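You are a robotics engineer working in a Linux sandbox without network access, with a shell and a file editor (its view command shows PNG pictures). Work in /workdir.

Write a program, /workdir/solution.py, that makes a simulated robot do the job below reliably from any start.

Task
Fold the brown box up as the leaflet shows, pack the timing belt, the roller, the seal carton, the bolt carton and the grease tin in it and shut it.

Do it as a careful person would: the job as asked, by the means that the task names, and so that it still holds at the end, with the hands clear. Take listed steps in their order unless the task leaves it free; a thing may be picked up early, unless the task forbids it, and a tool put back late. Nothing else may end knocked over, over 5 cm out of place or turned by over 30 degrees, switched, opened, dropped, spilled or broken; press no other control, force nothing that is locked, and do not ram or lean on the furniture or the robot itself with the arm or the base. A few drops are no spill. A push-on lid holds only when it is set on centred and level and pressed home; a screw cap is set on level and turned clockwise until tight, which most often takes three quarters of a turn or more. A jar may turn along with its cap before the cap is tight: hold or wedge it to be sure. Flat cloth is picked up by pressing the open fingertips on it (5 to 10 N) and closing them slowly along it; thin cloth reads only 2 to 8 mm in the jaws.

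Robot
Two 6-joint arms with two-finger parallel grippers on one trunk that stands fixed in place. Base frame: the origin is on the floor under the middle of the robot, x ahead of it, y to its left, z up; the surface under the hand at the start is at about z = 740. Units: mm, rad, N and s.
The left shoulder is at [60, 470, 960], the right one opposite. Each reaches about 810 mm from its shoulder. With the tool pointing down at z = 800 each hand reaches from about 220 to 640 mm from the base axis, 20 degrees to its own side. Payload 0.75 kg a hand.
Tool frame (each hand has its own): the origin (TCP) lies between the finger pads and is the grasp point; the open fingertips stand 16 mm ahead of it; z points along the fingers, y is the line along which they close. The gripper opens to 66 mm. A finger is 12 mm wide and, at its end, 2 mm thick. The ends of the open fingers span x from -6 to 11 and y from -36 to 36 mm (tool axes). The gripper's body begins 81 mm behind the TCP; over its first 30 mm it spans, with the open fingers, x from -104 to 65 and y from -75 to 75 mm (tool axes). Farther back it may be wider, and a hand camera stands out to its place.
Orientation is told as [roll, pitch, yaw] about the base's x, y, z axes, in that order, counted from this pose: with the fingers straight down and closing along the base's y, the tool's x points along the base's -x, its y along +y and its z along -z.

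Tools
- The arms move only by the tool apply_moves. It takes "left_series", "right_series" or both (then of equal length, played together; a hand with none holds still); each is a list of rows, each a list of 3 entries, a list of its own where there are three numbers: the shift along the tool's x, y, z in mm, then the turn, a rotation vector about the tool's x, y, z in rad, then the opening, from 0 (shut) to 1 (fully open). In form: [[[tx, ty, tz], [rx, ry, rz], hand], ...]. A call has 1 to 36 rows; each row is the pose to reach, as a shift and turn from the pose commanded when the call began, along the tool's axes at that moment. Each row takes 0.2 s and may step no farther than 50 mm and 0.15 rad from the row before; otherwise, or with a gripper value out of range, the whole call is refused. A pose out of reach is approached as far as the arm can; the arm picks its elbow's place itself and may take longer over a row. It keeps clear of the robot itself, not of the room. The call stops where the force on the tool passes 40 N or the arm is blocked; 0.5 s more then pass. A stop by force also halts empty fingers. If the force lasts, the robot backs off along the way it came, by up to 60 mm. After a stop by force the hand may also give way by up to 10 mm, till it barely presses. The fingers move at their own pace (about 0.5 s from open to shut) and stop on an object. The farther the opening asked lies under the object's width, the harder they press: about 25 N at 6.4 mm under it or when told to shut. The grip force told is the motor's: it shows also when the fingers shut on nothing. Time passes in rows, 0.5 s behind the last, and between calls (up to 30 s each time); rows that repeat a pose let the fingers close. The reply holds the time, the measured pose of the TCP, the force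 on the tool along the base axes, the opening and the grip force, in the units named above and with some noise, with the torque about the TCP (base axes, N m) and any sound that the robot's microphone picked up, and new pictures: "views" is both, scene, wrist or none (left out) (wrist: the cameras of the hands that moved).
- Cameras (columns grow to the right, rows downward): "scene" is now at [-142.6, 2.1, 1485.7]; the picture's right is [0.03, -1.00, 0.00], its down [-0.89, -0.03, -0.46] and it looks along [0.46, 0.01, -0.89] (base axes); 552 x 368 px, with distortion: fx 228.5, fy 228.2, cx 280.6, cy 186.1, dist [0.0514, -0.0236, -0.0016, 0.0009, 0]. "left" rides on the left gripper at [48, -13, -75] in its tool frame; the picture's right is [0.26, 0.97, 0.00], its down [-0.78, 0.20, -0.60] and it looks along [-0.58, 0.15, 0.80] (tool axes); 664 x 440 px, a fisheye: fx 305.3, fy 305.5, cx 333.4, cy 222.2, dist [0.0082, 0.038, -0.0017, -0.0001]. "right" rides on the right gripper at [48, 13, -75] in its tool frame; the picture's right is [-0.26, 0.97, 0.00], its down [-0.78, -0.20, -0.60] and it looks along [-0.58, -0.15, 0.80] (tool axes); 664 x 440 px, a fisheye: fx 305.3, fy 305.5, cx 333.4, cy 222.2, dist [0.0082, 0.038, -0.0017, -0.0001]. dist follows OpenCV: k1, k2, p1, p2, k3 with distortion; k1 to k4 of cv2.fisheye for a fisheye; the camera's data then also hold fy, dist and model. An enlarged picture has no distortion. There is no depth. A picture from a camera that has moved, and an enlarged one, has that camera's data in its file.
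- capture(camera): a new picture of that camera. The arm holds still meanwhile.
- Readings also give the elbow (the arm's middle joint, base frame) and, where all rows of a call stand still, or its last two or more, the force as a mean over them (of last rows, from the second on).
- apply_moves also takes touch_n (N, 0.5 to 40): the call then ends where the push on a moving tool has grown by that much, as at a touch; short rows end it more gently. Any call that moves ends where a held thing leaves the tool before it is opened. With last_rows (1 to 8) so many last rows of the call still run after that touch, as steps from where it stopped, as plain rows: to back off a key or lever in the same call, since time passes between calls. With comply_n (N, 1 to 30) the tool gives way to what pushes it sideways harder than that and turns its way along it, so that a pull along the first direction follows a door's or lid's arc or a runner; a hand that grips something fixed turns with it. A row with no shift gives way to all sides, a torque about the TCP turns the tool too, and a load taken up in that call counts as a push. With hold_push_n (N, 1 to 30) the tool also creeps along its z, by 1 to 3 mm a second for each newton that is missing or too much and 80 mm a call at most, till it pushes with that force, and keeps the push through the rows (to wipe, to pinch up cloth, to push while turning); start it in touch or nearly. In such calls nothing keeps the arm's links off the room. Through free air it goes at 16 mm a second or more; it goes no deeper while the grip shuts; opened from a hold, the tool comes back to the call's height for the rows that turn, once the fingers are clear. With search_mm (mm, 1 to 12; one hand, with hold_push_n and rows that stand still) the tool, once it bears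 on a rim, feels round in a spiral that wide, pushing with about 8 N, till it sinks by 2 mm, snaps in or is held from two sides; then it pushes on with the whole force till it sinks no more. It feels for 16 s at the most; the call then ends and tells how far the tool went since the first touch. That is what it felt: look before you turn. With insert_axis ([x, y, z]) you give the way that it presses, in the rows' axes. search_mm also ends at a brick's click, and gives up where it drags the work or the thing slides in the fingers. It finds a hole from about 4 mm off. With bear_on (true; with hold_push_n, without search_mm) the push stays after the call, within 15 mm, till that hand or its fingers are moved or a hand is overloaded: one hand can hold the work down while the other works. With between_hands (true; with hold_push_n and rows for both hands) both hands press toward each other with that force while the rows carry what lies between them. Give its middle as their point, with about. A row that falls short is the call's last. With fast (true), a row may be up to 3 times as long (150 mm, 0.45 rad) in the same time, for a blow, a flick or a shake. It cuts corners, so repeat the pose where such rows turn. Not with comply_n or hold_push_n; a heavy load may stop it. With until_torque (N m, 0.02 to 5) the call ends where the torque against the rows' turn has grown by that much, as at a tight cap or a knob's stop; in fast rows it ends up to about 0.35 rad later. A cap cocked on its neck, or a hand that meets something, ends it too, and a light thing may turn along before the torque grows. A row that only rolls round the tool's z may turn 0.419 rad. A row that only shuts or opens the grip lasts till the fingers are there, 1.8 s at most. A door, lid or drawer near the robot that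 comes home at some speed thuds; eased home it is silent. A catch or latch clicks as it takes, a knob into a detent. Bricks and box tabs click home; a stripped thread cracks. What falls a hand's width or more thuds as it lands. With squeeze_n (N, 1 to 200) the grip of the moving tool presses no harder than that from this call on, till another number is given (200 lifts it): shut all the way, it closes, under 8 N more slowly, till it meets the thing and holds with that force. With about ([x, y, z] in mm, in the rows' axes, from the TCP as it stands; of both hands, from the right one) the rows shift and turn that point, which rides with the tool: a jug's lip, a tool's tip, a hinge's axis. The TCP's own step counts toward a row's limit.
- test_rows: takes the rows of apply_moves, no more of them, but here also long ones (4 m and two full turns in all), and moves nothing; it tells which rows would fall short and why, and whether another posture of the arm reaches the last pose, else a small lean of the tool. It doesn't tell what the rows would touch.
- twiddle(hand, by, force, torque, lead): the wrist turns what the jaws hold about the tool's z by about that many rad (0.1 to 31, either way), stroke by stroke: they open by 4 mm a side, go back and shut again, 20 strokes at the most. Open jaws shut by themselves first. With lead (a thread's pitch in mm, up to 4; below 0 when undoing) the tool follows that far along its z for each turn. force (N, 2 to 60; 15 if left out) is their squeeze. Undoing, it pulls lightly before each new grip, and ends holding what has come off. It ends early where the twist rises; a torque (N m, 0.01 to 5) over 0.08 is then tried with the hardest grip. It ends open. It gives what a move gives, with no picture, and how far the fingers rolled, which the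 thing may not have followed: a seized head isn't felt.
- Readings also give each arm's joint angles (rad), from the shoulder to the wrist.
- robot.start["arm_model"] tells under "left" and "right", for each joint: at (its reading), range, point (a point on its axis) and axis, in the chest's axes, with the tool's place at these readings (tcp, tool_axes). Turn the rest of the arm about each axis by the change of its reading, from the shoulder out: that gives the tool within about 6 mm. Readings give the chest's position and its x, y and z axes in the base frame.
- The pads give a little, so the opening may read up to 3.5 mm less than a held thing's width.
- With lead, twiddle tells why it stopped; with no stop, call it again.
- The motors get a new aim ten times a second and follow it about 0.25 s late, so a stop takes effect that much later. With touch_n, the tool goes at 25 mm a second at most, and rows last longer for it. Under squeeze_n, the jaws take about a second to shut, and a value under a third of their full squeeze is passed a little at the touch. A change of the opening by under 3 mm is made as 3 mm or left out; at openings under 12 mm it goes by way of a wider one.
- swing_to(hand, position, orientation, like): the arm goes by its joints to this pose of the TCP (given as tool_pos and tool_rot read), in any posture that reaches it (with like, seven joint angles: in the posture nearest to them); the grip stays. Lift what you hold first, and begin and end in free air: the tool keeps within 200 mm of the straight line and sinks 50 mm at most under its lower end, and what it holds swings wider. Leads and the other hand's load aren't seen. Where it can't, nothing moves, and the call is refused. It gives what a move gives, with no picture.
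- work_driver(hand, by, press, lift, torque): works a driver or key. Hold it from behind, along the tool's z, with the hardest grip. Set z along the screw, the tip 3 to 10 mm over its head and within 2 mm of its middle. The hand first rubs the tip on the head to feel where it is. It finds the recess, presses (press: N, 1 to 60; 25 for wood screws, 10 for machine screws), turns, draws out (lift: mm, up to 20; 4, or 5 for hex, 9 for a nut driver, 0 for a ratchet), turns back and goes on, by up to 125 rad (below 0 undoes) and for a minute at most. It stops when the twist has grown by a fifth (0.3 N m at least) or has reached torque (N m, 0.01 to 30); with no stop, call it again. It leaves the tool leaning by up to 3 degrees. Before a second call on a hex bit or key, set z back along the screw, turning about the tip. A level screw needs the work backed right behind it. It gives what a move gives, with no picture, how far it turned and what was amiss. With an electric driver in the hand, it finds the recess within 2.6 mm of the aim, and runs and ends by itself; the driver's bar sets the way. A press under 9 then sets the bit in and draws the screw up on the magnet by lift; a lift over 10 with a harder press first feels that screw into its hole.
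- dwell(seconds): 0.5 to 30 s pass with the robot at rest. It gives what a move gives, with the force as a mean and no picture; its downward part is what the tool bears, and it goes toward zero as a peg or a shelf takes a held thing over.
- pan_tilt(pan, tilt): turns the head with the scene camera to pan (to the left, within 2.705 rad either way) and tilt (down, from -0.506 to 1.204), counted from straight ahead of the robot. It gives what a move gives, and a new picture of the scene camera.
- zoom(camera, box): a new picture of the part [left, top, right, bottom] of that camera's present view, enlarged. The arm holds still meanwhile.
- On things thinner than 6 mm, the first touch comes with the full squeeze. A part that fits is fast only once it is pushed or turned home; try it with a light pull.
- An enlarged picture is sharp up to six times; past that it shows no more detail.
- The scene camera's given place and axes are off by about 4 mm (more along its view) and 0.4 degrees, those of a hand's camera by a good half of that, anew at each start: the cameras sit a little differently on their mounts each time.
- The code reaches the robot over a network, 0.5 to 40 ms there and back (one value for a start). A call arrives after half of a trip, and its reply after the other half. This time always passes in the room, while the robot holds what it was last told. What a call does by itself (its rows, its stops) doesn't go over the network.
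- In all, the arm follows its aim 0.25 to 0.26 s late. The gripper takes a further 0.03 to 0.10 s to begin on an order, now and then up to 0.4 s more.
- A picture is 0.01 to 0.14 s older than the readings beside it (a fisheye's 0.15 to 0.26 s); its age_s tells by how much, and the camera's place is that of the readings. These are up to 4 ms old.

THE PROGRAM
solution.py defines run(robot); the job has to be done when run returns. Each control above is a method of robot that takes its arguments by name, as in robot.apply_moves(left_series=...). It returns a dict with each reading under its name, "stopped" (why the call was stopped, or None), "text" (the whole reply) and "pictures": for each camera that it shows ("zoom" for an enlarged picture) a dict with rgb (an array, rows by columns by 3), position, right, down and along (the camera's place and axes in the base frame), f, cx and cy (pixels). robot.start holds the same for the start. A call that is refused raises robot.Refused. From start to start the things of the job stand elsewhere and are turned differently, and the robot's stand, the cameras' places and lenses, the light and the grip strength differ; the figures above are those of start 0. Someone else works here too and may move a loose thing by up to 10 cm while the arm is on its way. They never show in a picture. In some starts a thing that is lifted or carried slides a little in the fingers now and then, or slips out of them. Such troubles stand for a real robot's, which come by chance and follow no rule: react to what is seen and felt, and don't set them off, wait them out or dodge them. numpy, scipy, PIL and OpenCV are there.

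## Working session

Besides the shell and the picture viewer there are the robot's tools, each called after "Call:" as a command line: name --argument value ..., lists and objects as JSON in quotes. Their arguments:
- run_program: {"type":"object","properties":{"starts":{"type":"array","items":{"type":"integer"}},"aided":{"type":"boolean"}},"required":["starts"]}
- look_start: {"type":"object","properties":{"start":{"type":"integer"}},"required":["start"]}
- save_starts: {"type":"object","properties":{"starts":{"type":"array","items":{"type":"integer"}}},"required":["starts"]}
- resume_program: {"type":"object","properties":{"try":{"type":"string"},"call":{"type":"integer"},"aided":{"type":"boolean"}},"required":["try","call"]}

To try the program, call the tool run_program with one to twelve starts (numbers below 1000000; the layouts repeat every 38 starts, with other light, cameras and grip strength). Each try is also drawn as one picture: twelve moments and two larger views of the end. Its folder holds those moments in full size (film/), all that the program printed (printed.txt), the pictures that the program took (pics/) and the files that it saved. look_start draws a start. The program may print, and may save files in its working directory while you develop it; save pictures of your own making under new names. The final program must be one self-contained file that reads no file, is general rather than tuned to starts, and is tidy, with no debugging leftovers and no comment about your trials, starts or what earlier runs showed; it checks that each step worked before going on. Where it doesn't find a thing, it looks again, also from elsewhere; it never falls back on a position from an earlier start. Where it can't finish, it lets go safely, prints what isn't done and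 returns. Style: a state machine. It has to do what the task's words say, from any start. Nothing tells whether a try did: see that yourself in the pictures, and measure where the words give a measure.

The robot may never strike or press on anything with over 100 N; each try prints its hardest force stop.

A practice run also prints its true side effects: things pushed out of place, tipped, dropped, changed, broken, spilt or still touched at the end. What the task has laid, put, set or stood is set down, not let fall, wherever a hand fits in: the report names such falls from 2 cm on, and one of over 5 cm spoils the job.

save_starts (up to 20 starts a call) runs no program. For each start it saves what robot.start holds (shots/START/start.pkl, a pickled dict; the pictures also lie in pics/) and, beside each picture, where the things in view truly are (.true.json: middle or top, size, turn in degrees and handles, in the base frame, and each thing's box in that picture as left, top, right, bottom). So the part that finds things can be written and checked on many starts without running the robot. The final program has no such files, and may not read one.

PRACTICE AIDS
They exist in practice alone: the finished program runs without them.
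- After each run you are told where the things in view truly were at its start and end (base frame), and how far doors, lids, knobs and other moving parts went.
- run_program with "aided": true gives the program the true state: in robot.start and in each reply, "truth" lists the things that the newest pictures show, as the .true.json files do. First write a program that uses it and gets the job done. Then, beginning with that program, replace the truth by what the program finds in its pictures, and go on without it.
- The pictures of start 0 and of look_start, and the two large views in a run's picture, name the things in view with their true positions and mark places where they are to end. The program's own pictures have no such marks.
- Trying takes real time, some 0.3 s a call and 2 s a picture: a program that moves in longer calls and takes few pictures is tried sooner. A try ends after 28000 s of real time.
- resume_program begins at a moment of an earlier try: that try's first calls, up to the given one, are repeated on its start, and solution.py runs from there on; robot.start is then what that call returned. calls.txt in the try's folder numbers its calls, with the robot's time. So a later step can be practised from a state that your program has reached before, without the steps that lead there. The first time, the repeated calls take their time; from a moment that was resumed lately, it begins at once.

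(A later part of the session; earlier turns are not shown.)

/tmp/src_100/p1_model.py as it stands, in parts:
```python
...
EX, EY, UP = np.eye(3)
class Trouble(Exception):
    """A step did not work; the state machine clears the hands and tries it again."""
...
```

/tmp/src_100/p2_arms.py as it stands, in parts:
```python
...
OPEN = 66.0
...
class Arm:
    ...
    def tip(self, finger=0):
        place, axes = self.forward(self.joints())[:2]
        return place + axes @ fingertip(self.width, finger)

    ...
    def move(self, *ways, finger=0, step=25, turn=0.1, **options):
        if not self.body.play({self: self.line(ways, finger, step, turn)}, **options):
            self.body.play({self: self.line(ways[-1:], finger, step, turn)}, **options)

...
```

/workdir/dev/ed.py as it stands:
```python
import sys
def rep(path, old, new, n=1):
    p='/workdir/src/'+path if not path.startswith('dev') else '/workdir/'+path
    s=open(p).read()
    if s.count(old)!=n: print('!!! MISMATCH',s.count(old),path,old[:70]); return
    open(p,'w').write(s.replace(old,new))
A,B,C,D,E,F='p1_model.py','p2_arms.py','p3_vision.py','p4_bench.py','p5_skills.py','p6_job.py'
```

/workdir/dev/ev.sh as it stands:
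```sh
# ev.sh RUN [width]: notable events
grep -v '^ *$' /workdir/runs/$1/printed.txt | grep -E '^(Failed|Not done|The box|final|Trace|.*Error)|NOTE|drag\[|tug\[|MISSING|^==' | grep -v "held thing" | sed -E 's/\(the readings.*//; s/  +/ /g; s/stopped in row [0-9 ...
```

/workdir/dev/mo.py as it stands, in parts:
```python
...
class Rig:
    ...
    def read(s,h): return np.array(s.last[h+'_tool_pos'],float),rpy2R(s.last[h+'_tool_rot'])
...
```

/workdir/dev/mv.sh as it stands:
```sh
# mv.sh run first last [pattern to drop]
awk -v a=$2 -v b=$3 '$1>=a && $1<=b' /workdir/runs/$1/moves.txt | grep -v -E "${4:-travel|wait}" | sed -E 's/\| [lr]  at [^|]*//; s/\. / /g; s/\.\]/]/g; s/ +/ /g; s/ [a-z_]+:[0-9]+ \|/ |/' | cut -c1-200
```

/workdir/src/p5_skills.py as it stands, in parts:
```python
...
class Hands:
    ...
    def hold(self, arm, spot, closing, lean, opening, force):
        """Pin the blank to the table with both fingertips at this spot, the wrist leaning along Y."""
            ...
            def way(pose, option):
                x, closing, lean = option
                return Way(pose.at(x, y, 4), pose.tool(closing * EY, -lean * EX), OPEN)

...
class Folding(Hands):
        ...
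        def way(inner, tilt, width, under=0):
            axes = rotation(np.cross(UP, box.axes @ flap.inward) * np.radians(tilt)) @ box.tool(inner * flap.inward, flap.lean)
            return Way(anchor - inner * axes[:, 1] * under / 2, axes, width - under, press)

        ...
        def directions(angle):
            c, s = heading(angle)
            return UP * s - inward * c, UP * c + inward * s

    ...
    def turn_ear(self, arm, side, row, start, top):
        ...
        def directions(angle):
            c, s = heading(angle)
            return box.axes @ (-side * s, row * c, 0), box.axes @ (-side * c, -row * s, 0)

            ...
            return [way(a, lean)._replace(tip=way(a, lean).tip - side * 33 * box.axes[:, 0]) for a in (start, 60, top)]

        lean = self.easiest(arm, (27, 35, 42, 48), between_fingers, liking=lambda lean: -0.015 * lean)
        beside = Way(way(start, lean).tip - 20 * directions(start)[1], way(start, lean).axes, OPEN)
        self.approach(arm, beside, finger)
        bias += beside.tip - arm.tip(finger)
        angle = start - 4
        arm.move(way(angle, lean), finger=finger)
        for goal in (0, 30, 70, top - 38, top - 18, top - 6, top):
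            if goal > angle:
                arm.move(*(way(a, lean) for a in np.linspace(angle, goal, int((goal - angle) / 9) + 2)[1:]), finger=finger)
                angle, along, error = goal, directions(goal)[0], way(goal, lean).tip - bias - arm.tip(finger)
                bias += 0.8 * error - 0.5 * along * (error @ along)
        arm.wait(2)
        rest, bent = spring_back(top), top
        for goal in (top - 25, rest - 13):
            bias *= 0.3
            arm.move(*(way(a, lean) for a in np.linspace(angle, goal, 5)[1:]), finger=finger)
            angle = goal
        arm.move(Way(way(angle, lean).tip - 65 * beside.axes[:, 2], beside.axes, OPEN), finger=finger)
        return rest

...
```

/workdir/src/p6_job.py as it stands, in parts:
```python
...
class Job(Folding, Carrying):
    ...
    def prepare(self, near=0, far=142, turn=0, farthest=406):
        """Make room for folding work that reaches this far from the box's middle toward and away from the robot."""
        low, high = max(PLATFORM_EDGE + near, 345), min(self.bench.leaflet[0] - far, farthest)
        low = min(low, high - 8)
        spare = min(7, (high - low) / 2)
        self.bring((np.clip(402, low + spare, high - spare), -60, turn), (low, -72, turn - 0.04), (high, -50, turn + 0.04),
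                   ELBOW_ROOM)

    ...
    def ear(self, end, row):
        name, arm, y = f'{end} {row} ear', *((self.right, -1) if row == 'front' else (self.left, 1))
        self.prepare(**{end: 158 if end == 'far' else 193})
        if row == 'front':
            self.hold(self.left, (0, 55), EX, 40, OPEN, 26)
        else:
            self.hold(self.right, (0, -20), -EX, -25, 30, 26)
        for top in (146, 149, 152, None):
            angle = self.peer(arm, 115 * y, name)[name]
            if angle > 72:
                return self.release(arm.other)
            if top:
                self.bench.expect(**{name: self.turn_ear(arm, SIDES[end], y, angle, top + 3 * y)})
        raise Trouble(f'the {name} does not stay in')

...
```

```bash
cd /workdir; cat src/p4_bench.py; sed -n 460,652p src/p5_skills.py
```

```text
# ------------------------------------------------------------------------------------------- the bench

WORK_LOW, WORK_HIGH = np.array([215, -640]), np.array([840, 640])
TABLE_TOP = block((0, -1500, 600), (1500, 1500, TABLE))


class Bench:
    """What is known about the table and the things on it, and the ways of looking at them."""

    def __init__(self, body):
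        self.body = body
        self.errors = {'scene': np.zeros(6), 'left': np.zeros(12), 'right': np.zeros(12)}
        self.overview = self.box = self.leaflet = self.floor_plan = None
        self.furniture = [*OWN_BODY, block((520, -1500, 600), (1500, 1500, 1100))]
        self.items, self.bent, self.doubted = {}, set(), ZERO

    def solids(self, box=False):
        """The furniture and the items, and on request the table and the box."""
        solids = self.furniture + [item.solid() for item in self.items.values()]
        return Solids(solids + ([TABLE_TOP, *self.box.solids()] if box else []))

    # ---- pictures

    def zoom(self, points):
        """An enlarged view of these points from the head."""
        pixels, size = self.overview.pixels(np.array(points, float)), self.overview.free.shape[::-1]
        frame = np.r_[np.maximum(pixels.min(0) - 4, 0), np.minimum(pixels.max(0) + 4, size)]
        picture = self.body.robot.zoom(camera='scene', box=frame.astype(int).tolist())['pictures']['zoom']
        return View(picture, self.errors['scene'], self.body.arms)

    def zoom_table(self, low, high):
        return self.zoom(list(product((low[0], high[0]), (low[1], high[1]), (TABLE, TABLE + 30))))

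    def zoom_box(self):
        corners = np.vstack(self.box.corners())
        return self.zoom([*corners, *(self.box.at(x, y, 0) for x in (-200, 200) for y in (-260, 430))])

    def wrist(self, arm):
        arm.wait(0.4, views='wrist')
        return View(self.body.last['pictures'][arm.name], self.errors[arm.name], self.body.arms, arm)

    # ---- the room

    def survey(self):
        """Find the leaflet, the blank, the items and the free parts of the table."""
        picture = self.body.robot.pan_tilt(pan=0.0, tilt=0.95)['pictures']['scene']
        self.overview = View(picture, self.errors['scene'], self.body.arms)
        view = self.zoom_table((180, -450), (760, 450))
        self.box, agreement = fit_box([view], search_box(view, Box(400, -80, 0)))
        if agreement < 0.9:
            raise Trouble('the blank is not in view')
        self.leaflet = find_leaflet(view)
        self.find_items()
        self.map_table()

    def map_table(self):
        plan = Patch(self.overview, (200, -800), (900, 800), 4, is_table)
        things = plan.cover(self.box.corners() + [item.corners() for item in self.items.values()])
        plan.marked |= cv2.dilate(things, np.ones((7, 7))) > 0
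        self.floor_plan, (foot, middle) = plan, self.leaflet
        x, y = plan.ground[:, 0, 0], plan.ground[0, :, 1]
        bare = plan.marked[(x > max(foot - 330, 280)) & (x < foot + 120)].mean(0)
        right = y[(y < -400) & (bare < 0.5)].max(initial=-800)
        left = y[(y > middle + 350) & (bare < 0.85)].min(initial=800)
        self.furniture = [
            *OWN_BODY,
            block((0, -215, 0), (60, 215, 310), pitch(np.radians(26)), np.array([foot, middle, TABLE])),
            block((foot + 40, middle - 215, TABLE), (foot + 300, middle + 215, TABLE + 80)),
            block((foot + 260, -1500, 0), (1500, 1500, 2000)),
            block((0, -1500, 0), (1500, min(right - 90, -620), 970)),
            block((250, left, 0), (1500, 1500, TABLE + 35)),
            block((foot - 120, left + 100, 0), (1500, 1500, TABLE + 320))]

    def spot(self, view, names=KINDS, low=WORK_LOW, high=WORK_HIGH):
        """Note the items that a view shows; returns their names."""
        sheet = np.r_[self.leaflet, TABLE] + [(x, y, z) for x, z in ((0, 0), (135, 280)) for y in (-205, 205)]
        found = {name: find_item(view, name, low, high, sheet) for name in names}
        for name, item in found.items():
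            if item:
                self.items[name] = item
                item.foot += self.in_box(item) * CARD * (view.place - item.foot) / (view.place[2] - TABLE)
        return [name for name in found if found[name]]

    def find_items(self, names=KINDS):
        """Look over the table from the head, part by part, until these items are found; returns the missing ones."""
        missing = list(names)
        parts = [(WORK_LOW, (WORK_HIGH[0], -150)), ((WORK_LOW[0], 100), WORK_HIGH), ((200, -300), (700, 300))]
        if len(missing) == 1 and missing[0] in self.items:
            foot = self.items[missing[0]].foot[:2]
            parts.insert(0, (foot - 150, foot + 150))
        for low, high in parts:
            if missing:
                found = self.spot(self.zoom_table(low, high), missing)
                missing = [name for name in missing if name not in found]
        return missing

    def wall_gap(self, item):
        """How far an item keeps from the walls, inside the box."""
        flat = self.box.local(item.corners())[:, :2]
        return min((flat - (-100, -83.5)).min(), ((100, 90) - flat).min())

    def in_box(self, item):
        return self.wall_gap(item) > -6

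    def contents(self):
        return [item for item in self.items.values() if self.in_box(item)]

    # ---- the box

    def look(self, *loose, arm=None):
        """Measure the box's place and creases from the head, and from a hand too if one is given."""
        views = [self.zoom_box()] + ([self.wrist(arm)] if arm else [])
        for view, item in product(views, self.contents()):
            view.hide(item.corners(-3))
        box, agreement = fit_box(views, self.box, loose, self.bent)
        if agreement < 0.9:
            views[0] = self.zoom_table((180, -500), (760, 500))
            box, agreement = max((box, agreement), fit_box(views, search_box(views[0], self.box), loose, self.bent),
                                 fit_box(views, self.box, {*loose, *self.bent}), key=lambda fit: fit[1])
        if agreement < 0.8:
            raise Trouble('the box does not look as expected')
        self.move_box(box)
        self.bent.update(loose)
        return views[0]

    def move_box(self, box):
        """Note where the box is now; what lies in it goes along."""
        for item in self.contents():
            item.foot, item.turn = box.at(*self.box.local(item.foot)), item.turn + box.place[2] - self.box.place[2]
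        self.box = box

    def expect(self, **angles):
        self.box = self.box.changed(angles={name.replace('_', ' '): angle for name, angle in angles.items()})



def lid_point(back, lid, along, inside):
    """Y and height of a point `along` the lid from its crease and `inside` it."""
    return (HALF_Y, 1.5) + WALL * heading(back) + along * heading(back + lid) + inside * heading(back + lid + 90)


# How an item is held: the angle between the closing line and the item's length, and the lean about that line.
Grip = namedtuple('Grip', 'across lean')
# What folding needs free, as corners in the box frame: the blank with room for fingers, and for the front roll.
ELBOW_ROOM = (((-178, -215), (178, 330)), ((-110, 0), (110, 385)), ((0, -350), (90, 0)))
BLANK = (((-155, -150), (155, 310)), ((-105, -200), (105, 358)))


def intrudes(item, box, areas, margin=0):
    flat = np.array([box.local(np.r_[point, TABLE])[:2] for point in (*item.outline(), item.foot[:2])])
    return any(np.all((flat > np.subtract(low, margin)) & (flat < np.add(high, margin)), axis=1).any() for low, high in areas)


class Carrying(Hands):
    """Picking the items up and setting them down."""

    @staticmethod
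    def grasp(item, grip, opening=OPEN):
        closing = np.r_[heading(np.degrees(item.turn) + grip.across), 0]
        axes = rotation(closing * np.radians(grip.lean)) @ tool_axes(closing)
        return Way(item.foot + 14 * UP - 4 * axes[:, 2] / axes[2, 2], axes, opening)

    def rate(self, arm, item, grip, spare, things, margin):
        """How well the arm gets at an item with this grip, opened this much wider: 1 is with ease, 0 only just."""
        way = self.grasp(item, grip, item.kind.size[1] + spare)
        ease = arm.ease([way._replace(tip=way.tip + 80 * UP), way], Solids(self.bench.furniture))
        if ease > 0:
            ease += min(0, things.distance(arm.spheres(arm.solve(way), way.opening)) - margin) / 6
        return ease

    def plan(self, item, goals):
        """The best arm, grip and goal for taking an item to one of these goals, and their rating."""
        bench, best = self.bench, (0, None, None, None)
        walls = Solids(bench.box.solids()[1:])
        things = Solids([*bench.box.solids()[1:], *(other.solid() for other in bench.items.values() if other is not item)])
        step = {'round': 30, 'square': 90}.get(item.kind.shape, 180)
        for arm, across, lean in product(self.body.arms, range(90, 450, step), (0, 10, -10, 20, -20, 30, -30, 40, -40)):
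            grip, cost = Grip(across, lean), 0.005 * abs(lean)
            rating = self.rate(arm, item, grip, 14, things, 2 - 5 * bench.in_box(item)) if 1 - cost > best[0] else 0
            for rank, goal in goals(grip) if rating - cost > best[0] else ():
                both = min(rating, self.rate(arm, goal, grip, 8, walls, -2)) - cost - rank
                if both > best[0]:
                    best = both, arm, grip, goal
        return best

    def slot(self, item):
        """The item at its place in the box, or a little off it where other items crowd it."""
        box, kind = self.bench.box, item.kind
        turn = box.place[2] + np.pi / 2 * kind.closing[0]
        others = [other.outline() for other in self.bench.contents() if other is not item]
        fingers = np.array([(1, 1), (-1, 1), (-1, -1), (1, -1)]) * (8, kind.size[1] / 2 + 14) @ yaw(turn)[:2, :2].T

        def placed(shift):
            return Item(item.name, box.at(*np.add(kind.slot, shift), CARD), turn)

        def room(shift):
            there = placed(shift)
            return (min([7, self.bench.wall_gap(there) - 5] + [gap(there.outline(), other) for other in others])
                    + min([0] + [gap(fingers + there.foot[:2], other) for other in others]) - 0.3 * np.hypot(*shift))

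        return placed(max(product(range(-10, 11, 2), repeat=2), key=room))

    @staticmethod
    def either_way(goal):
        """A goal turned so that the fingers close across it, whichever way the item is held."""
        return lambda grip: [(0, Item(goal.name, goal.foot, goal.turn + np.radians(way - grip.across))) for way in (90, 270)]

    def free_spot(self, item, boxes):
        """Whether an item would stand on bare table there, clear of other items and of the box at all these places."""
        plan = self.bench.floor_plan
        cells = np.int32((item.outline(-18) - plan.ground[0, 0, :2]) / plan.step)
        if not np.all((cells >= 0) & (cells < plan.marked.shape)) or not plan.marked[tuple(cells.T)].all():
            return False
        return (all(Solids([other.solid()]).distance(item.spheres()) > 35
                    for other in self.bench.items.values() if other.name != item.name)
                and not any(intrudes(item, box, BLANK, 12) for box in boxes)
                and not intrudes(item, boxes[-1], ELBOW_ROOM, 25))

    def parking(self, item, boxes):
        """The item at a few free places on its own side of the table, the handy ones first."""
        side = np.sign(item.foot[1] - boxes[-1].place[1])
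        handy = (item.foot + 2 * np.array([400, side * 430, TABLE])) / 3
        feet = grid((260, 150 if side > 0 else -620), (700, 620 if side > 0 else -150), 20).reshape(-1, 3)
        spots = []
        for foot in sorted(feet, key=lambda foot: np.linalg.norm(foot - handy)):
            if len(spots) < 12 and all(np.linalg.norm(foot - spot.foot) > 50 for spot in spots):
                turned = (Item(item.name, foot, turn) for turn in np.radians((0, 90, 180, 270)))
                spots += [spot for spot in turned if self.free_spot(spot, boxes)]
        return lambda grip: [(np.linalg.norm(spot.foot - handy) / 1000, spot) for spot in spots]

    def pick(self, arm, item, grip):
        """Look at the item once more from close by, take it and lift it. Returns where it was."""
        bench, way = self.bench, self.grasp(item, grip)
        arm.travel(way._replace(tip=way.tip + 75 * unit(UP - way.axes[:, 2])), bench.solids(box=True))
        found = bench.spot(bench.wrist(arm), [item.name], item.foot[:2] - 110, item.foot[:2] + 110)
        seen, period = bench.items[item.name], {'round': 1e-3, 'square': np.pi / 2}.get(item.kind.shape, np.pi)
        seen.turn += period * round((item.turn - seen.turn) / period)
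        if not found or np.linalg.norm(seen.foot - item.foot) > 15 or abs(seen.turn - item.turn) > 0.2:
            doubted, bench.doubted = bench.doubted, item.foot
            if np.linalg.norm(doubted - item.foot) > 6:
                raise Trouble(f'the {item.name} is not where it was')
            seen = item     # the head has seen it at this place twice
        way = arm.descend(self.grasp(seen, grip, item.kind.size[1] + 14), (45, 30, 18, 6))
        arm.move(way, way._replace(opening=0, rows=4), squeeze_n=200)
        if not -7 < arm.width - item.kind.size[1] < 4:
            raise Trouble(f'the {item.name} is not in the fingers')
        place, axes = arm.forward(arm.row.joints)[:2]
        arm.load = np.c_[(seen.spheres()[:, :3] - place) @ axes, seen.spheres()[:, 3]]
        del bench.items[item.name]
        return seen

    def set_down(self, arm, goal, grip, height):
        """Carry the held item to its goal, lower it till it bears and let go."""
        way = self.grasp(goal, grip, 0)
        arm.travel(way._replace(tip=way.tip + height * UP), self.bench.solids(box=True), margin=min(15, height / 2))
        if not -7 < arm.width - goal.kind.size[1] < 6:
            arm.load = arm.load[:0]
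            raise Trouble(f'the {goal.name} slipped out of the fingers')
        way = arm.descend(way, np.arange(height - 10, 3, -14))
        arm.move(way._replace(push=-3 * UP, rows=4))
        self.bench.items[goal.name], arm.load = goal, arm.load[:0]
        way = way._replace(opening=min(OPEN, arm.width + 9))
        arm.move(way._replace(rows=4), way._replace(tip=way.tip + 75 * UP))

    def carry(self, item, arm, grip, goal):
        """Take an item to its goal; if that fails with the item still held, put it back."""
        source = self.pick(arm, item, grip)
        height = 72 if self.bench.in_box(source) or self.bench.in_box(goal) else 44
        try:
            arm.shift(height * UP)
            self.set_down(arm, goal, grip, height)
        except Trouble:
            if len(arm.load) and arm.width > item.kind.size[1] - 7:
                arm.shift(max(0, TABLE + 90 - arm.tip()[2]) * UP)
                self.set_down(arm, source, grip, height)
            raise

    def tug(self, item, boxes):
        """Slide an item that can't be gripped where it is to a better place, the fingertips on its top."""
        arm, best = self.left if item.foot[1] > boxes[-1].place[1] else self.right, (0, None)
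        inward = unit((arm.shoulder - item.foot) * (1, 1, 0))
        for direction, length in product(range(0, 360, 30), (50, 90)):
            step = length * np.r_[heading(direction), 0]
            if all(Solids([thing]).distance(Item(item.name, item.foot + share * step + 5 * UP, item.turn).spheres()) > -2
                   for thing in [*self.bench.furniture, *self.bench.box.solids()] for share in (0.5, 1)):
                moved = Item(item.name, item.foot + step, item.turn)
                gain = 200 + step @ inward + 300 * self.free_spot(moved, boxes)
                best = max(best, (gain, step), key=lambda entry: entry[0])
        if best[1] is None:
            raise Trouble(f'the {item.name} cannot be reached')

        def ways(option):
            axes = tool_axes(option[0] * np.cross(UP, inward), option[1] * inward)
            top = item.foot + (item.kind.size[2] + 5 * np.sin(np.radians(option[1]))) * UP
            return [Way(top, axes, 12), Way(top + best[1], axes, 12)]

        start, end = ways(self.easiest(arm, product((1, -1), (0, 20, 35, 50)), ways, lambda option: -0.005 * option[1]))
        self.approach(arm, start._replace(tip=start.tip + 10 * UP))
        push = arm.settle(start.tip + 10 * UP) - 6 * UP
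        arm.move(start._replace(push=push), end._replace(push=push + 2 * unit(best[1])), step=6)
        self.lift_off(arm)
        item.foot += best[1]

    def locate(self, name):
        """Find an item afresh: from the head, else with the hands' cameras from several places."""
        if not self.bench.find_items([name]):
            return self.bench.items[name]
        for arm, (x, y) in product(self.body.arms, ((330, 400), (520, 400), (330, 200), (500, 200), (380, 60))):
            way = Way(np.array([x, -arm.sign * y, TABLE + 170]), tool_axes(EY, -20 * EX), OPEN)
            way = way._replace(axes=tool_axes(-EY, 5 * EX)) if x < 400 else way
            if arm.ease([way], self.bench.solids(box=True)) > 0.3:
                arm.travel(way, self.bench.solids(box=True))
                found = self.bench.spot(self.bench.wrist(arm), [name])
                self.park(arm)
                if found:
                    return self.bench.items[name]
        self.bench.items.pop(name, None)
        raise Trouble(f'the {name} cannot be found')

    def put_aside(self, item, boxes):
        rating, *how = self.plan(item, self.parking(item, boxes))
        if rating > 0.1:
            self.carry(item, *how)
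        else:
            self.tug(item, boxes)
        self.park()
```

```bash
cd /workdir; sh dev/mv.sh 114_start15 302 326; ls runs/114_start15/pics | awk -F_ '$1>=300 && $1<=330'; ls runs/114_start15/film | head -20; cat dev/mont.py
```

```text
306 approach:1117 hold:1147 | l* at [404 -9 17] err [ 1.4 -3.5 2.3] push [0 0 0] F [-3 3 4] w 65.3/66 g 0 # fs=85 fbe=84 ns=80 nfe=82 nbe=89
307 bear:538 hold:1148 | l* at [404 -9 7] err [-0.3 -4.6 2 ] push [ 0 0 -16] F [-1 2 18] w 64.6/66 g 0 # fs=92 fbe=80 ns=78 nfe=82 nbe=98
308 bear:540 hold:1148 | l* at [404 -9 7] err [-0.3 -4.4 1.2] push [ 0 0 -24] F [-1 -1 25] w 64.6/66 g 0 # fs=92 fbe=80 ns=78 nfe=82 nbe=98
314 approach:1117 turn_ear:1348 | r* at [ 523 -173 17] err [0.5 1.2 0.6] push [0 0 0] F [1 1 1] w 65.6/66 g 0 # fs=92 ffe=-38 fbe=80 ns=78 nbe=98
315 turn_ear:1351 | r* at [ 509 -185 17] err [-0.8 -0.2 -2.3] push [0 0 0] F [ 5 2 -2] w 65.6/66 g 0 # fs=92 ffe=-36 fbe=80 ns=78 nbe=98
316 turn_ear:1354 | r* at [ 477 -200 17] err [-0 0 -1.1] push [0 0 0] F [ 4 1 -2] w 65.9/66 g 0 # fs=92 ffe=-2 fbe=80 ns=78 nbe=98
317 turn_ear:1354 | r* at [ 456 -195 18] err [-0.2 2.3 -1.5] push [-1 0 0] F [ 4 1 -3] w 65.9/66 g 0 # fs=92 ffe=29 fbe=80 ns=78 nbe=98
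318 turn_ear:1354 | r* at [ 436 -176 17] err [ 2.9 -0.8 0 ] push [-1 2 0] F [ 4 -0 -2] w 65.9/66 g 0 # fs=92 ffe=64 fbe=80 nfe=82 nbe=98
319 turn_ear:1354 | r* at [ 429 -147 15] err [ 17.2 -21.2 -0.6] push [1 2 0] F [ -4 -13 5] w 65.6/66 g 0 # fs=92 ffe=69 fbe=80 ns=78 nbe=98
320 turn_ear:1354 | r* at [ 432 -116 14] err [ 29.8 -40.7 -1.6] push [1 2 0] F [ -5 -19 2] w 65.9/66 g 0 # fs=92 ffe=72 fbe=81 ns=78 nbe=97
321 turn_ear:1354 | r* at [432 -96 15] err [ 39.4 -49.6 -2.1] push [2 2 0] F [ -2 -18 1] w 65.9/66 g 1 # fs=92 ffe=75 fbe=88 ns=77 nbe=98
322 turn_ear:1354 | r* at [424 -86 15] err [ 49.7 -55.8 -2.2] push [2 2 0] F [-0 -1 1] w 65.6/66 g 0 # fs=91 ffe=75 fbe=92 ns=77 nbe=99
323 withdraw:1140 | r* at [ 469 -180 90] err [ 0 -0 0.6] push [0 0 0] F [ 4 2 -2] w 65.6/66 g 0 # fs=91 ffe=40 fbe=93 ns=76 nbe=100
324 withdraw:1140 | l* at [405 56 90] err [-0.3 -0 -0.5] push [0 0 0] F [ 2 -3 -2] w 65.6/66 g 0 # ffe=40 fbe=88 nfe=82 nbe=88
309_zoom.json
309_zoom.png
310_right.json
310_right.png
315_zoom.json
315_zoom.png
322_zoom.json
322_zoom.png
323_left.json
323_left.png
00_0s.png
01_49s.png
02_88s.png
03_145s.png
04_214s.png
05_333s.png
06_468s.png
07_686s.png
08_808s.png
09_1001s.png
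10_1176s.png
11_1398s.png
import sys,glob
from PIL import Image
run=sys.argv[1]; fs=sorted(glob.glob(f'/workdir/runs/{run}*/pics/*.png'),key=lambda f:int(f.split('/')[-1].split('_')[0]))
sel=[glob.glob(f"/workdir/runs/{run}*/pics/{i[1:]}_*.png")[0] if i[0]=="n" else fs[int(i)] for i in sys.argv[2:]]; print([f.split('/')[-1] for f in sel])
n=len(sel); c=2 if n<=4 else 3; w=1320//c; h=w*2//3
W=Image.new('RGB',(w*c,h*((n+c-1)//c)))
for i,f in enumerate(sel): W.paste(Image.open(f).resize((w,h)),(w*(i%c),h*(i//c)))
W.save('/tmp/a.png')
```

```bash
cd /workdir; sh dev/mv.sh 114_start15 458 481; sh dev/mv.sh 114_start15 243 270;  python3 dev/mont.py 114_start15 n309 n310 n322 n323
```

```text
459 approach:1117 hold:1147 | l* at [404 -2 17] err [1 0.6 2.5] push [0 0 0] F [-3 4 3] w 65.6/66 g 0 # fs=92 ffe=44 fbe=88 ns=74 nfe=81 nbe=88
460 bear:538 hold:1148 | l* at [404 -2 7] err [-0.6 -3.3 6.8] push [ 0 0 -16] F [-3 2 22] w 63.7/66 g 0 # fs=92 ffe=44 fbe=88 ns=76 nfe=81 nbe=89
461 bear:540 hold:1148 | l* at [404 -2 7] err [-0.4 -2.9 6.3] push [ 0 0 -21] F [-4 3 24] w 63.4/66 g 0 # fs=92 ffe=44 fbe=88 ns=76 nfe=81 nbe=88
467 approach:1117 turn_ear:1348 | r* at [ 465 -194 17] err [0.2 0.4 2.1] push [0 0 0] F [-2 1 2] w 65.6/66 g 0 # fs=92 ffe=44 fbe=88 ns=77 nbe=89
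468 turn_ear:1351 | r* at [ 453 -183 15] err [-1 3.5 1.6] push [0 0 0] F [ 4 2 -2] w 65.6/66 g 0 # fs=92 ffe=44 fbe=89 ns=77 nbe=89
469 turn_ear:1354 | r* at [ 437 -166 14] err [ 1.1 -0.8 1.8] push [-0 1 0] F [ 4 1 -3] w 65.9/66 g 1 # fs=92 ffe=68 fbe=89 nfe=81 nbe=89
470 turn_ear:1354 | r* at [ 432 -139 12] err [ 12.5 -16.9 -0.4] push [1 2 0] F [-1 -8 2] w 65.9/66 g 0 # fs=92 ffe=79 fbe=89 nfe=81 nbe=90
471 turn_ear:1354 | r* at [ 434 -111 14] err [ 12.9 -17.7 -0.6] push [1 2 0] F [ -3 -11 1] w 65.9/66 g 1 # fs=92 ffe=81 fbe=109 ns=77 nbe=111
472 turn_ear:1354 | r* at [ 436 -101 14] err [ 17.1 -23.4 -1.2] push [2 2 0] F [ -3 -11 2] w 65.9/66 g 0 # fs=92 ffe=81 fbe=111 ns=77 nbe=110
473 turn_ear:1354 | r* at [436 -95 14] err [ 20.2 -27 -1.7] push [2 2 0] F [ -3 -11 0] w 65.9/66 g 1 # fs=92 ffe=81 fbe=113 ns=77 nbe=110
475 turn_ear:1361 | r* at [ 431 -123 14] err [ 5.4 -3.8 1.3] push [1 1 0] F [ 5 -0 -3] w 65.9/66 g 0 # fs=92 ffe=81 fbe=114 nfe=81 nbe=110
476 turn_ear:1361 | r* at [ 436 -163 16] err [-0.4 0.3 -0.6] push [0 0 0] F [ 4 2 -3] w 65.6/66 g 0 # fs=92 ffe=81 fbe=114 ns=77 nbe=110
477 turn_ear:1363 | r* at [ 437 -193 74] err [2.1 0.9 1.4] push [0 0 0] F [ 3 2 -1] w 65.6/66 g 0 # fs=92 ffe=81 fbe=114 ns=77 nbe=110
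481 withdraw:1140 | r* at [ 409 -178 114] err [-0.9 2.3 1.8] push [0 0 0] F [ 1 0 -1] w 65.6/66 g 0 # fs=92 fbe=114 ns=77 nfe=81 nbe=110
247 approach:1117 hold:1147 | l* at [404 -6 17] err [0 1.2 1.5] push [0 0 0] F [-2 3 2] w 65.6/66 g 0 # fs=91 fbe=-38 ns=86 nbe=89
248 bear:538 hold:1148 | l* at [404 -6 7] err [-0.2 1.3 -0.3] push [ 0 0 -16] F [-5 9 21] w 65.6/66 g 0 # fs=90 fbe=-38 ns=86 nbe=88
249 bear:540 hold:1148 | l* at [404 -6 7] err [ 0.4 0.6 -0.3] push [ 0 0 -22] F [-6 8 26] w 65.6/66 g 0 # fs=90 fbe=-38 ns=86 nbe=88
254 approach:1117 turn_ear:1348 | r* at [ 289 -179 17] err [3 2.1 3.4] push [0 0 0] F [1 0 1] w 65.6/66 g 0 # fs=90 fbe=-38 ns=86 nfe=-32 nbe=88
255 turn_ear:1351 | r* at [ 301 -190 14] err [0.4 0.6 2.5] push [0 0 0] F [-2 -1 1] w 65.6/66 g 0 # fs=90 fbe=-38 ns=86 nfe=-32 nbe=88
256 turn_ear:1354 | r* at [ 329 -200 14] err [-0 2 1.3] push [0 0 0] F [-2 -1 1] w 65.9/66 g 1 # fs=90 fbe=-38 ns=86 nfe=-4 nbe=88
257 turn_ear:1354 | r* at [ 352 -196 15] err [-0 2.4 1.5] push [1 1 0] F [-4 -2 2] w 65.9/66 g 0 # fs=90 fbe=-38 ns=86 nfe=29 nbe=88
258 turn_ear:1354 | r* at [ 374 -175 14] err [-0.1 3.1 2.4] push [1 2 0] F [-3 -3 1] w 65.9/66 g 0 # fs=90 fbe=-38 ns=86 nfe=73 nbe=88
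259 turn_ear:1354 | r* at [ 378 -150 12] err [-2.3 3.9 2.2] push [-1 2 0] F [-3 -3 2] w 65.6/66 g 0 # fs=90 fbe=-38 ns=86 nfe=109 nbe=88
260 turn_ear:1354 | r* at [ 374 -136 11] err [-3.1 4.2 1.5] push [-1 2 0] F [-2 -2 1] w 65.6/66 g 0 # fs=90 fbe=-38 ns=86 nfe=129 nbe=88
261 turn_ear:1354 | r* at [ 370 -128 12] err [-3.8 5.6 0.6] push [-2 2 0] F [-2 -2 3] w 65.6/66 g 0 # fs=90 fbe=-38 ns=82 nfe=142 nbe=88
262 turn_ear:1354 | r* at [ 368 -126 12] err [-3.8 4.2 -0.5] push [-2 2 0] F [-0 -2 -0] w 65.6/66 g 0 # fs=90 fbe=-38 ns=81 nfe=145 nbe=88
264 turn_ear:1361 | r* at [ 377 -139 14] err [-2.4 4.8 2.1] push [-1 1 0] F [ 3 2 -3] w 65.6/66 g 0 # fs=90 fbe=-38 ns=80 nfe=123 nbe=88
265 turn_ear:1361 | r* at [ 374 -174 16] err [0.9 0.9 1.6] push [0 0 0] F [ 3 1 -2] w 65.6/66 g 0 # fs=90 fbe=-38 ns=80 nfe=82 nbe=88
266 turn_ear:1363 | r* at [ 375 -203 74] err [-1 1.9 4.7] push [0 0 0] F [ 3 1 -2] w 65.6/66 g 0 # fs=90 fbe=-38 ns=80 nfe=82 nbe=88
['309_zoom.png', '310_right.png', '322_zoom.png', '323_left.png']
```

View /tmp/a.png

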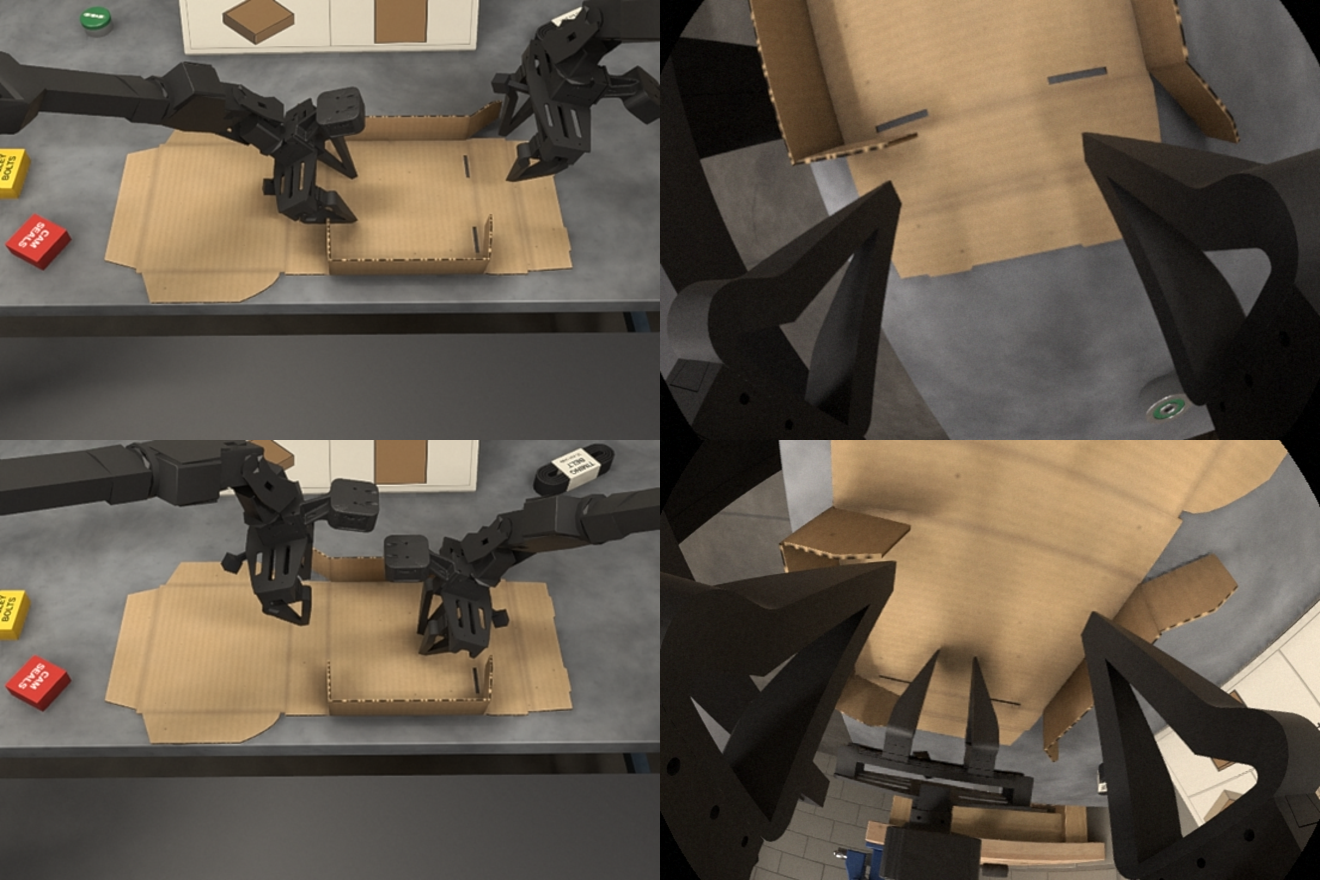

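```bash
cd /workdir; cat > /tmp/e.py <<'EOF'
exec(open('/workdir/dev/ed.py').read())
rep(F, "self.hold(self.left, (0, 55), EX, 40, OPEN, 26)\n        else:", "self.hold(self.left, (0, 42), EX, 40, 52, 26)\n        else:")
rep(E, """        for goal in (0, 30, 70, top - 38, top - 18, top - 6, top):
            if goal > angle:
                arm.move(*(way(a, lean) for a in np.linspace(angle, goal, int((goal - angle) / 9) + 2)[1:]), finger=finger)
                angle, along, error = goal, directions(goal)[0], way(goal, lean).tip - bias - arm.tip(finger)
                bias += 0.8 * error - 0.5 * along * (error @ along)
""", """        for goal in (0, 30, 70, 90, top - 38, top - 18, top - 6, top):
            if goal > angle:
                arm.move(*(way(a, lean) for a in np.linspace(angle, goal, int((goal - angle) / 9) + 2)[1:]), finger=finger)
                angle, (along, normal), error = goal, directions(goal), way(goal, lean).tip - bias - arm.tip(finger)
                if error @ normal > 24:
                    raise Trouble('an ear is stuck')
                # An ear that stays far behind has caught on the floor with its foot; rising, the finger frees it.
                bias += 6 * UP if error @ normal > 10 else 0.8 * error - 0.5 * along * (error @ along)
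""")
rep(F, "(low, -72, turn - 0.04), (high, -50, turn + 0.04)", "(low, -68, turn - 0.04), (high, -52, turn + 0.04)")
EOF
python3 /tmp/e.py; sh dev/build.sh "MAX_FAIL=2" "STOP_AT='bend the inner wall'"; cat dev/build.sh
```

```text
cd /workdir; for f in src/p*.py; do python3 -c "import sys; print(open(sys.argv[1]).read().rstrip()+'\n\n')" $f; done | python3 -c "import sys; print(sys.stdin.read().rstrip())" > solution.py
if [ "$1" != final ]; then cat dev/dbg.py >> solution.py; [ -n "$1" ] && echo "$1" >> solution.py; fi
python3 -c "import runpy; runpy.run_path('solution.py')"
```

Call:
resume_program --try "114_start15" --call 302 --aided true

```text
start 15: the program ran to its end; ended at 1486 s after 509 calls; force stops 0; side effects: none; picture: runs/118_start15/film.png
truly, at the start (base frame, mm): brown box middle [411.0, -88.0, 741.0], turned -11.0 degrees; timing belt middle [704.0, -333.0, 753.0], turned 121.0 degrees; brown box inside top [412.0, -86.0, 743.0], turned -11.0 degrees; roller middle [508.0, -453.0, 753.0], turned 67.0 degrees; seal carton middle [339.0, 365.0, 751.0], turned 151.0 degrees; bolt carton middle [516.0, 348.0, 752.0], turned 82.0 degrees; grease tin middle [727.0, 370.0, 752.0], turned -102.0 degrees; brown box left lid wing middle [343.0, 160.0, 741.0], turned to 0.0 degrees (shut 90.0, open 0.0); brown box left back ear middle [311.0, 50.0, 741.0], turned to 0.0 degrees (shut 90.0, open 0.0); brown box lid middle [456.0, 134.0, 741.0], turned to 0.0 degrees (shut 90.0, open 0.0); brown box left front ear middle [265.0, -178.0, 741.0], turned to -0.0 degrees (shut 90.0, open 0.0); brown box front wall middle [388.0, -201.0, 741.0], turned to -0.0 degrees (shut 90.0, open 0.0); brown box left side middle [288.0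, -63.0, 741.0], turned to 0.0 degrees (shut 90.0, open 0.0); brown box back wall middle [434.0, 26.0, 741.0], turned to -0.0 degrees (shut 90.0, open 0.0); brown box wall top middle [383.0, -228.0, 741.0], turned to -0.0 degrees (shut 90.0, open 0.0); brown box lid flap middle [477.0, 238.0, 741.0], turned to 0.0 degrees (shut 90.0, open 0.0)
truly, at the end (base frame, mm): brown box middle [377.0, -24.0, 741.0], turned 1.0 degrees; timing belt middle [662.0, -342.0, 753.0], turned 128.0 degrees; brown box inside top [377.0, -22.0, 743.0], turned 1.0 degrees; roller middle [508.0, -453.0, 753.0], turned 67.0 degrees; seal carton middle [338.0, 429.0, 751.0], turned 90.0 degrees; bolt carton middle [441.0, 428.0, 752.0], turned -1.0 degrees; grease tin middle [727.0, 370.0, 752.0], turned -102.0 degrees; vice jaw middle [283.0, -780.0, 950.0], slid to -0.0 (shut 0.0, open 80.0); vice screw bar middle [208.0, -780.0, 926.0], turned to -0.0 degrees (shut 0.0, open 200.0); brown box lid flap middle [373.0, 300.0, 757.0], turned to 53.2 degrees (shut 90.0, open 0.0); brown box left lid wing middle [278.0, 204.0, 760.0], turned to 93.7 degrees (shut 90.0, open 0.0); brown box lid middle [374.0, 202.0, 742.0], turned to -0.0 degrees (shut 90.0, open 0.0); scrap tray middle [525.0, 710.0, 753.0], turned -90.0 degrees; brown box right lid wing middle [472.0, 207.0, 760.0], turned to 87.7 degrees (shut 90.0, open 0.0)
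truly, parts that move: brown box left lid wing turns from 90 (shut) to 0 (open) degrees: 0 at the start, 0 to 162.5 on the way, 93.7 at the end; brown box left back ear turns from 90 (shut) to 0 (open) degrees: 0 at the start, -66.2 to 156 on the way, 87.3 at the end; brown box lid turns from 90 (shut) to 0 (open) degrees: 0 at the start, -0.4 to 0.3 on the way, -0 at the end; brown box left front ear turns from 90 (shut) to 0 (open) degrees: -0 at the start, -66.2 to 145.4 on the way, 89.6 at the end; brown box front wall turns from 90 (shut) to 0 (open) degrees: -0 at the start, -0.3 to 90.7 on the way, 89.4 at the end; brown box left side turns from 90 (shut) to 0 (open) degrees: 0 at the start, 0 to 157.7 on the way, 89.9 at the end; brown box back wall turns from 90 (shut) to 0 (open) degrees: -0 at the start, -0.2 to 0.4 on the way, -0 at the end; brown box wall top turns from 90 (shut) to 0 (open) degrees: -0 at the start, -0.1 to 97.9 on the way, 92.9 at the end
```

```bash
cd /workdir; sh dev/ev.sh 118_start15 170; sh dev/mv.sh 118_start15 1 34 | cut -c1-150; grep -n "tug\|plan\[" runs/118_start15/printed.txt | cut -c1-200
```

```text
== lock the front wall @376 t=711:
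 drag[386] [399. -60. 0.]
 NOTE[456] heard: click, click lock_front:1435 front:1941
== raise the near wing @522 t=956:
 drag[532] [399.5 -60. 0. ]
== raise the flap @589 t=1089:
 drag[601] [399. -60. 0.]
== slide the box between the hands @645 t=1205:
 drag[673] [370. -15. 0.]
== pack the timing belt @677 t=1268:
 tug[687] [ 620.4 -329.7 740. ]
 tug[698] [ 619.8 -329.6 740. ]
 tug[709] [ 617.5 -329.2 740. ]
 tug[720] [ 611.7 -330.4 740. ]
 tug[731] [ 607. -331.5 740. ]
 tug[742] [ 605.9 -330.6 740. ]
Failed to pack the timing belt: the timing belt does not get into the box.
== pack the timing belt @744 t=1379:
 tug[754] [ 605.3 -331.9 740. ]
 tug[765] [ 603.5 -332.7 740. ]
 tug[776] [ 597.1 -334.5 740. ]
 tug[787] [ 588.3 -335. 740. ]
 tug[798] [ 581.3 -336.9 740. ]
 tug[809] [ 580. -337.6 740. ]
Failed to pack the timing belt: the timing belt does not get into the box.
== pack the timing belt @811 t=1486:
Not done: pack the timing belt, pack the roller, pack the seal carton, pack the bolt carton, pack the grease tin, raise the lid, shut the box.
final flap=53 fwg=88 nw=94
49:  plan[649] ('seal carton', np.float64(0.95), 'left', (90, 0), array([340., 430., 740.]))
57:  plan[679] ('timing belt', 0, None, None, None)
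58:  plan[679] ('timing belt', 0, None, None, None)
59:  tug[687] [ 620.4 -329.7  740. ]
62:  plan[690] ('timing belt', 0, None, None, None)
63:  plan[690] ('timing belt', 0, None, None, None)
64:  tug[698] [ 619.8 -329.6  740. ]
67:  plan[701] ('timing belt', 0, None, None, None)
68:  plan[701] ('timing belt', 0, None, None, None)
69:  tug[709] [ 617.5 -329.2  740. ]
72:  plan[712] ('timing belt', 0, None, None, None)
73:  plan[712] ('timing belt', 0, None, None, None)
74:  tug[720] [ 611.7 -330.4  740. ]
77:  plan[723] ('timing belt', 0, None, None, None)
78:  plan[723] ('timing belt', 0, None, None, None)
79:  tug[731] [ 607.  -331.5  740. ]
82:  plan[734] ('timing belt', 0, None, None, None)
83:  plan[734] ('timing belt', 0, None, None, None)
84:  tug[742] [ 605.9 -330.6  740. ]
89:  plan[746] ('timing belt', 0, None, None, None)
90:  plan[746] ('timing belt', 0, None, None, None)
91:  tug[754] [ 605.3 -331.9  740. ]
94:  plan[757] ('timing belt', 0, None, None, None)
95:  plan[757] ('timing belt', 0, None, None, None)
96:  tug[765] [ 603.5 -332.7  740. ]
99:  plan[768] ('timing belt', 0, None, None, None)
100:  plan[768] ('timing belt', 0, None, None, None)
101:  tug[776] [ 597.1 -334.5  740. ]
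104:  plan[779] ('timing belt', 0, None, None, None)
105:  plan[779] ('timing belt', 0, None, None, None)
106:  tug[787] [ 588.3 -335.   740. ]
109:  plan[790] ('timing belt', np.float64(0.05), 'right', (90, 30), array([328.5, -16.2, 743. ]))
110:  plan[790] ('timing belt', np.float64(0.02), 'right', (90, 30), array([ 500., -420.,  740.]))
111:  tug[798] [ 581.3 -336.9  740. ]
114:  plan[801] ('timing belt', np.float64(0.08), 'right', (90, 30), array([328.5, -16.3, 743. ]))
115:  plan[801] ('timing belt', np.float64(0.05), 'right', (90, 30), array([ 480., -420.,  740.]))
116:  tug[809] [ 580.  -337.6  740. ]
```

```bash
cd /workdir; grep -H -B2 "tug\[" runs/1[01]*/printed.txt | grep -E "plan\[" | sed -E 's/.*runs\/([0-9a-z_]+)\/printed.txt.*\(.(.*)., .*/\1 \2/' | cut -c1-40 | sort | uniq -c | head -30; cat dev/dry.py; sed -n '/^Kind/,/^class View/p' src/p1_model.py | head -90
```

```text
      1 104_start12 380.3, -48.
      3 104_start12 bolt carton', 0, None, Non
      4 104_start14 bolt carton', 0, None, Non
      2 114_start1 bolt carton', 0, None, Non
      4 114_start14 bolt carton', 0, None, Non
      1 114_start8  480., -420
      3 114_start8 324.7, -11.
     20 114_start8 timing belt', 0, None, Non
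      1 114_start9 grease tin', 0, None, Non
      1 118_start15  480., -420
      1 118_start15  500., -420
      2 118_start15 328.5, -16.
     20 118_start15 timing belt', 0, None, Non
exec(open('/workdir/dev/h.py').read())
import copy
STAT = {}
def _play(s, plans, **o):
    for arm, rows in plans.items():
        sol = JOB.bench.solids()
        for r in rows[::2] + rows[-1:]:
            q = r.joints
            lim = min(*(q - JOINT_LOW), *(JOINT_HIGH - q)); c = arm.clearance(q, r.opening, sol)
            STAT['lim'] = min(STAT.get('lim', 9), lim); STAT['clear'] = min(STAT.get('clear', 999), c)
            if r.order is not None: STAT['olim'] = min(STAT.get('olim', 9), min(*(r.order - JOINT_LOW), *(JOINT_HIGH - r.order)))
        arm.row = rows[-1]
    return True
Body.play = _play
Arm.joints = lambda s: s.row.joints if hasattr(s, 'row') else np.zeros(6)
Arm.width = property(lambda s: getattr(s, 'forced', None) or (s.row.opening if hasattr(s, 'row') else 66))
Arm.force = property(lambda s: -s.row.push * 1.6)
Bench.look = lambda s, *a, **k: None
def fresh(x, y, turn, foot=684, middle=50, **angles):
    global JOB
    JOB = job = job_of(sorted(glob.glob('/workdir/runs/100_start12/st_*.pkl'), key=lambda f: float(f.split('st_')[1].split('_')[0]))[2])
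    b = job.bench; b.items = {}; b.leaflet = np.array([foot, middle])
    b.furniture = [*OWN_BODY, block((0, -215, 0), (60, 215, 310), pitch(np.radians(26)), np.array([foot, middle, TABLE])),
        block((foot + 40, middle - 215, TABLE), (foot + 300, middle + 215, TABLE + 80)), block((foot + 260, -1500, 0), (1500, 1500, 2000)), block((0, -1500, 0), (1500, -620, 970))]
    b.box = Box(x, y, turn); b.expect(**angles); STAT.clear()
    return job
def trial(f, *a, **k):
    job = fresh(*a, **k)
    try: f(job)
    except Trouble as t:
        import traceback
        return 'X:' + '/'.join(fr.name for fr in traceback.extract_tb(t.__traceback__)[2:4])[:14]
    return f"{STAT['lim']:.2f},{STAT['clear']:.0f}"
def side(end):
    def f(j):
        j.hold(j.left, (0,55), EX, 40, OPEN, 26); fl = j.side_flap(end)
        j.peer(j.right, -80); j.pinch(j.right, fl, 0, 10); j.peer(j.right, -80); j.pinch(j.right, fl, 18, 16); j.peer(j.right, -80); j.sweep(j.right, fl, 26, 158)
    return f
def table(f, xs, foot=684, variants=((-60, 0), (-75, 0.05), (-75, -0.05), (-45, 0.05), (-45, -0.05)), **angles):
    for x in xs: print(x, *[f'{trial(f, x, y, t, foot, **angles):>17}' for y, t in variants], flush=True)
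def ear(end, row):
    def f(j):
        arm, y = (j.right, -1) if row == 'front' else (j.left, 1)
        if row == 'front': j.hold(j.left, (0,55), EX, 40, OPEN, 26)
        else: j.hold(j.right, (0,-20), -EX, -25, 30, 26)
        j.peer(arm, 115 * y); j.turn_ear(arm, SIDES[end], y, 0, 152 + 3 * y)
    return f
def inner(j):
    flap = Flap('inner wall', np.array([-15, -143, 0]), EY, 49.3, ZERO, 0, 0, 0)
    j.peer(j.right, -160); j.pinch(j.right, flap, 0, 5, inset=9, farthest=40)
def front(j):
    j.hold(j.left, (0,45), EX, 40, 8, 26); j.peer(j.right, -110)
    for end in SIDES: j.peer(j.right, -80); j.sweep(j.right, j.side_flap(end), 84, 96)
    j.peer(j.right, -140); j.roll_front(j.right, 45); j.bench.expect(**dict.fromkeys(LOCKED, 90)); j.squeeze_front(j.right, 45); j.peer(j.right, -110); j.press_front(j.right)
def front2(j):
    j.hold(j.left, (0,45), EX, 40, 8, 26); j.peer(j.right, -110)
    j.peer(j.right, -140); j.roll_front(j.right, 45); j.bench.expect(**dict.fromkeys(LOCKED, 90)); j.squeeze_front(j.right, 45); j.peer(j.right, -110); j.press_front(j.right)
def wing(end):
    def f(j):
        j.hold(j.right, (0,164), EX, -36, 20, 24)
        fl = Flap(f'{end} wing', np.array([SIDES[end] * WING_X, 272, 0]), -SIDES[end] * EX, 40, 4 * EY, 0.28, 10, 155)
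        j.peer(j.left, 290); j.pinch(j.left, fl, 0, 10); j.peer(j.left, 290); j.pinch(j.left, fl, 18, 16); j.peer(j.left, 290); j.sweep(j.left, fl, 26, 160)
    return f
def flap(j):
    j.hold(j.right, (0,164), EX, -36, 20, 24); fl = Flap('flap', np.array([0, 312.7, 0]), -EY, FLAP, ZERO, 0.3, 10, 96)
    j.peer(j.left, 320); j.pinch(j.left, fl, 0, 10); j.peer(j.left, 320); j.sweep(j.left, fl, 26, 100)
SID = dict(far_side=88, near_side=88); EARS = dict(SID, far_front_ear=80, near_front_ear=80, far_back_ear=80, near_back_ear=80)
LOCK = dict(EARS, front_wall=90, wall_top=90, inner_wall=90)
def hold_at(j, arm, x, y, closing, lean, opening):
    box = j.bench.box; way = Way(box.at(x, y, 4 + 5 * abs(np.sin(np.radians(lean)))), box.tool(closing, lean * EY), opening)
    j.approach(arm, way); STAT['box'] = Solids([TABLE_TOP, *box.solids()]).distance(arm.spheres()[10:])
Kind = namedtuple('Kind', 'size shape slot closing')
KINDS = {
    'timing belt': Kind((137, 43, 26), 'oval', (-52, 7), EX),
    'roller': Kind((50, 50, 27), 'round', (63, -29), EY),
    'seal carton': Kind((50, 50, 22), 'square', (4, 38), EY),
    'bolt carton': Kind((62, 36, 24), 'oblong', (3, -31), EX),
    'grease tin': Kind((44, 44, 24), 'round', (62, 38), EY),
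}


class Item:
    """A part to be packed: the middle of its underside and the yaw of its length."""

    def __init__(self, name, foot, turn=0.0):
        self.name, self.kind = name, KINDS[name]
        self.foot, self.turn = np.array(foot, float), turn

    def outline(self, inset=0):
        length, width = np.array(self.kind.size[:2]) - 2 * inset
        if self.kind.shape in ('square', 'oblong'):
            flat = np.array([(1, 1), (-1, 1), (-1, -1), (1, -1)]) * (length / 2, width / 2)
        else:
            flat = heading(np.arange(7.5, 360, 15)).T * width / 2
            flat[:, 0] += np.sign(flat[:, 0]) * (length - width) / 2
        return flat @ yaw(self.turn)[:2, :2].T + self.foot[:2]

    def corners(self, inset=0, bottom=0):
        return np.array([(x, y, self.foot[2] + z) for z in (bottom, self.kind.size[2]) for x, y in self.outline(inset)])

    def solid(self):
        length, width, height = self.kind.size
        return block((-length / 2, -width / 2, 0), (length / 2, width / 2, height), yaw(self.turn), self.foot)

    def spheres(self):
        length, width, height = self.kind.size
        return np.array([np.r_[self.foot + yaw(self.turn) @ (x, y, height / 2), 15]
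                         for x in np.linspace(12 - length / 2, length / 2 - 12, 2 + length // 60)
                         for y in (12 - width / 2, width / 2 - 12)])
```

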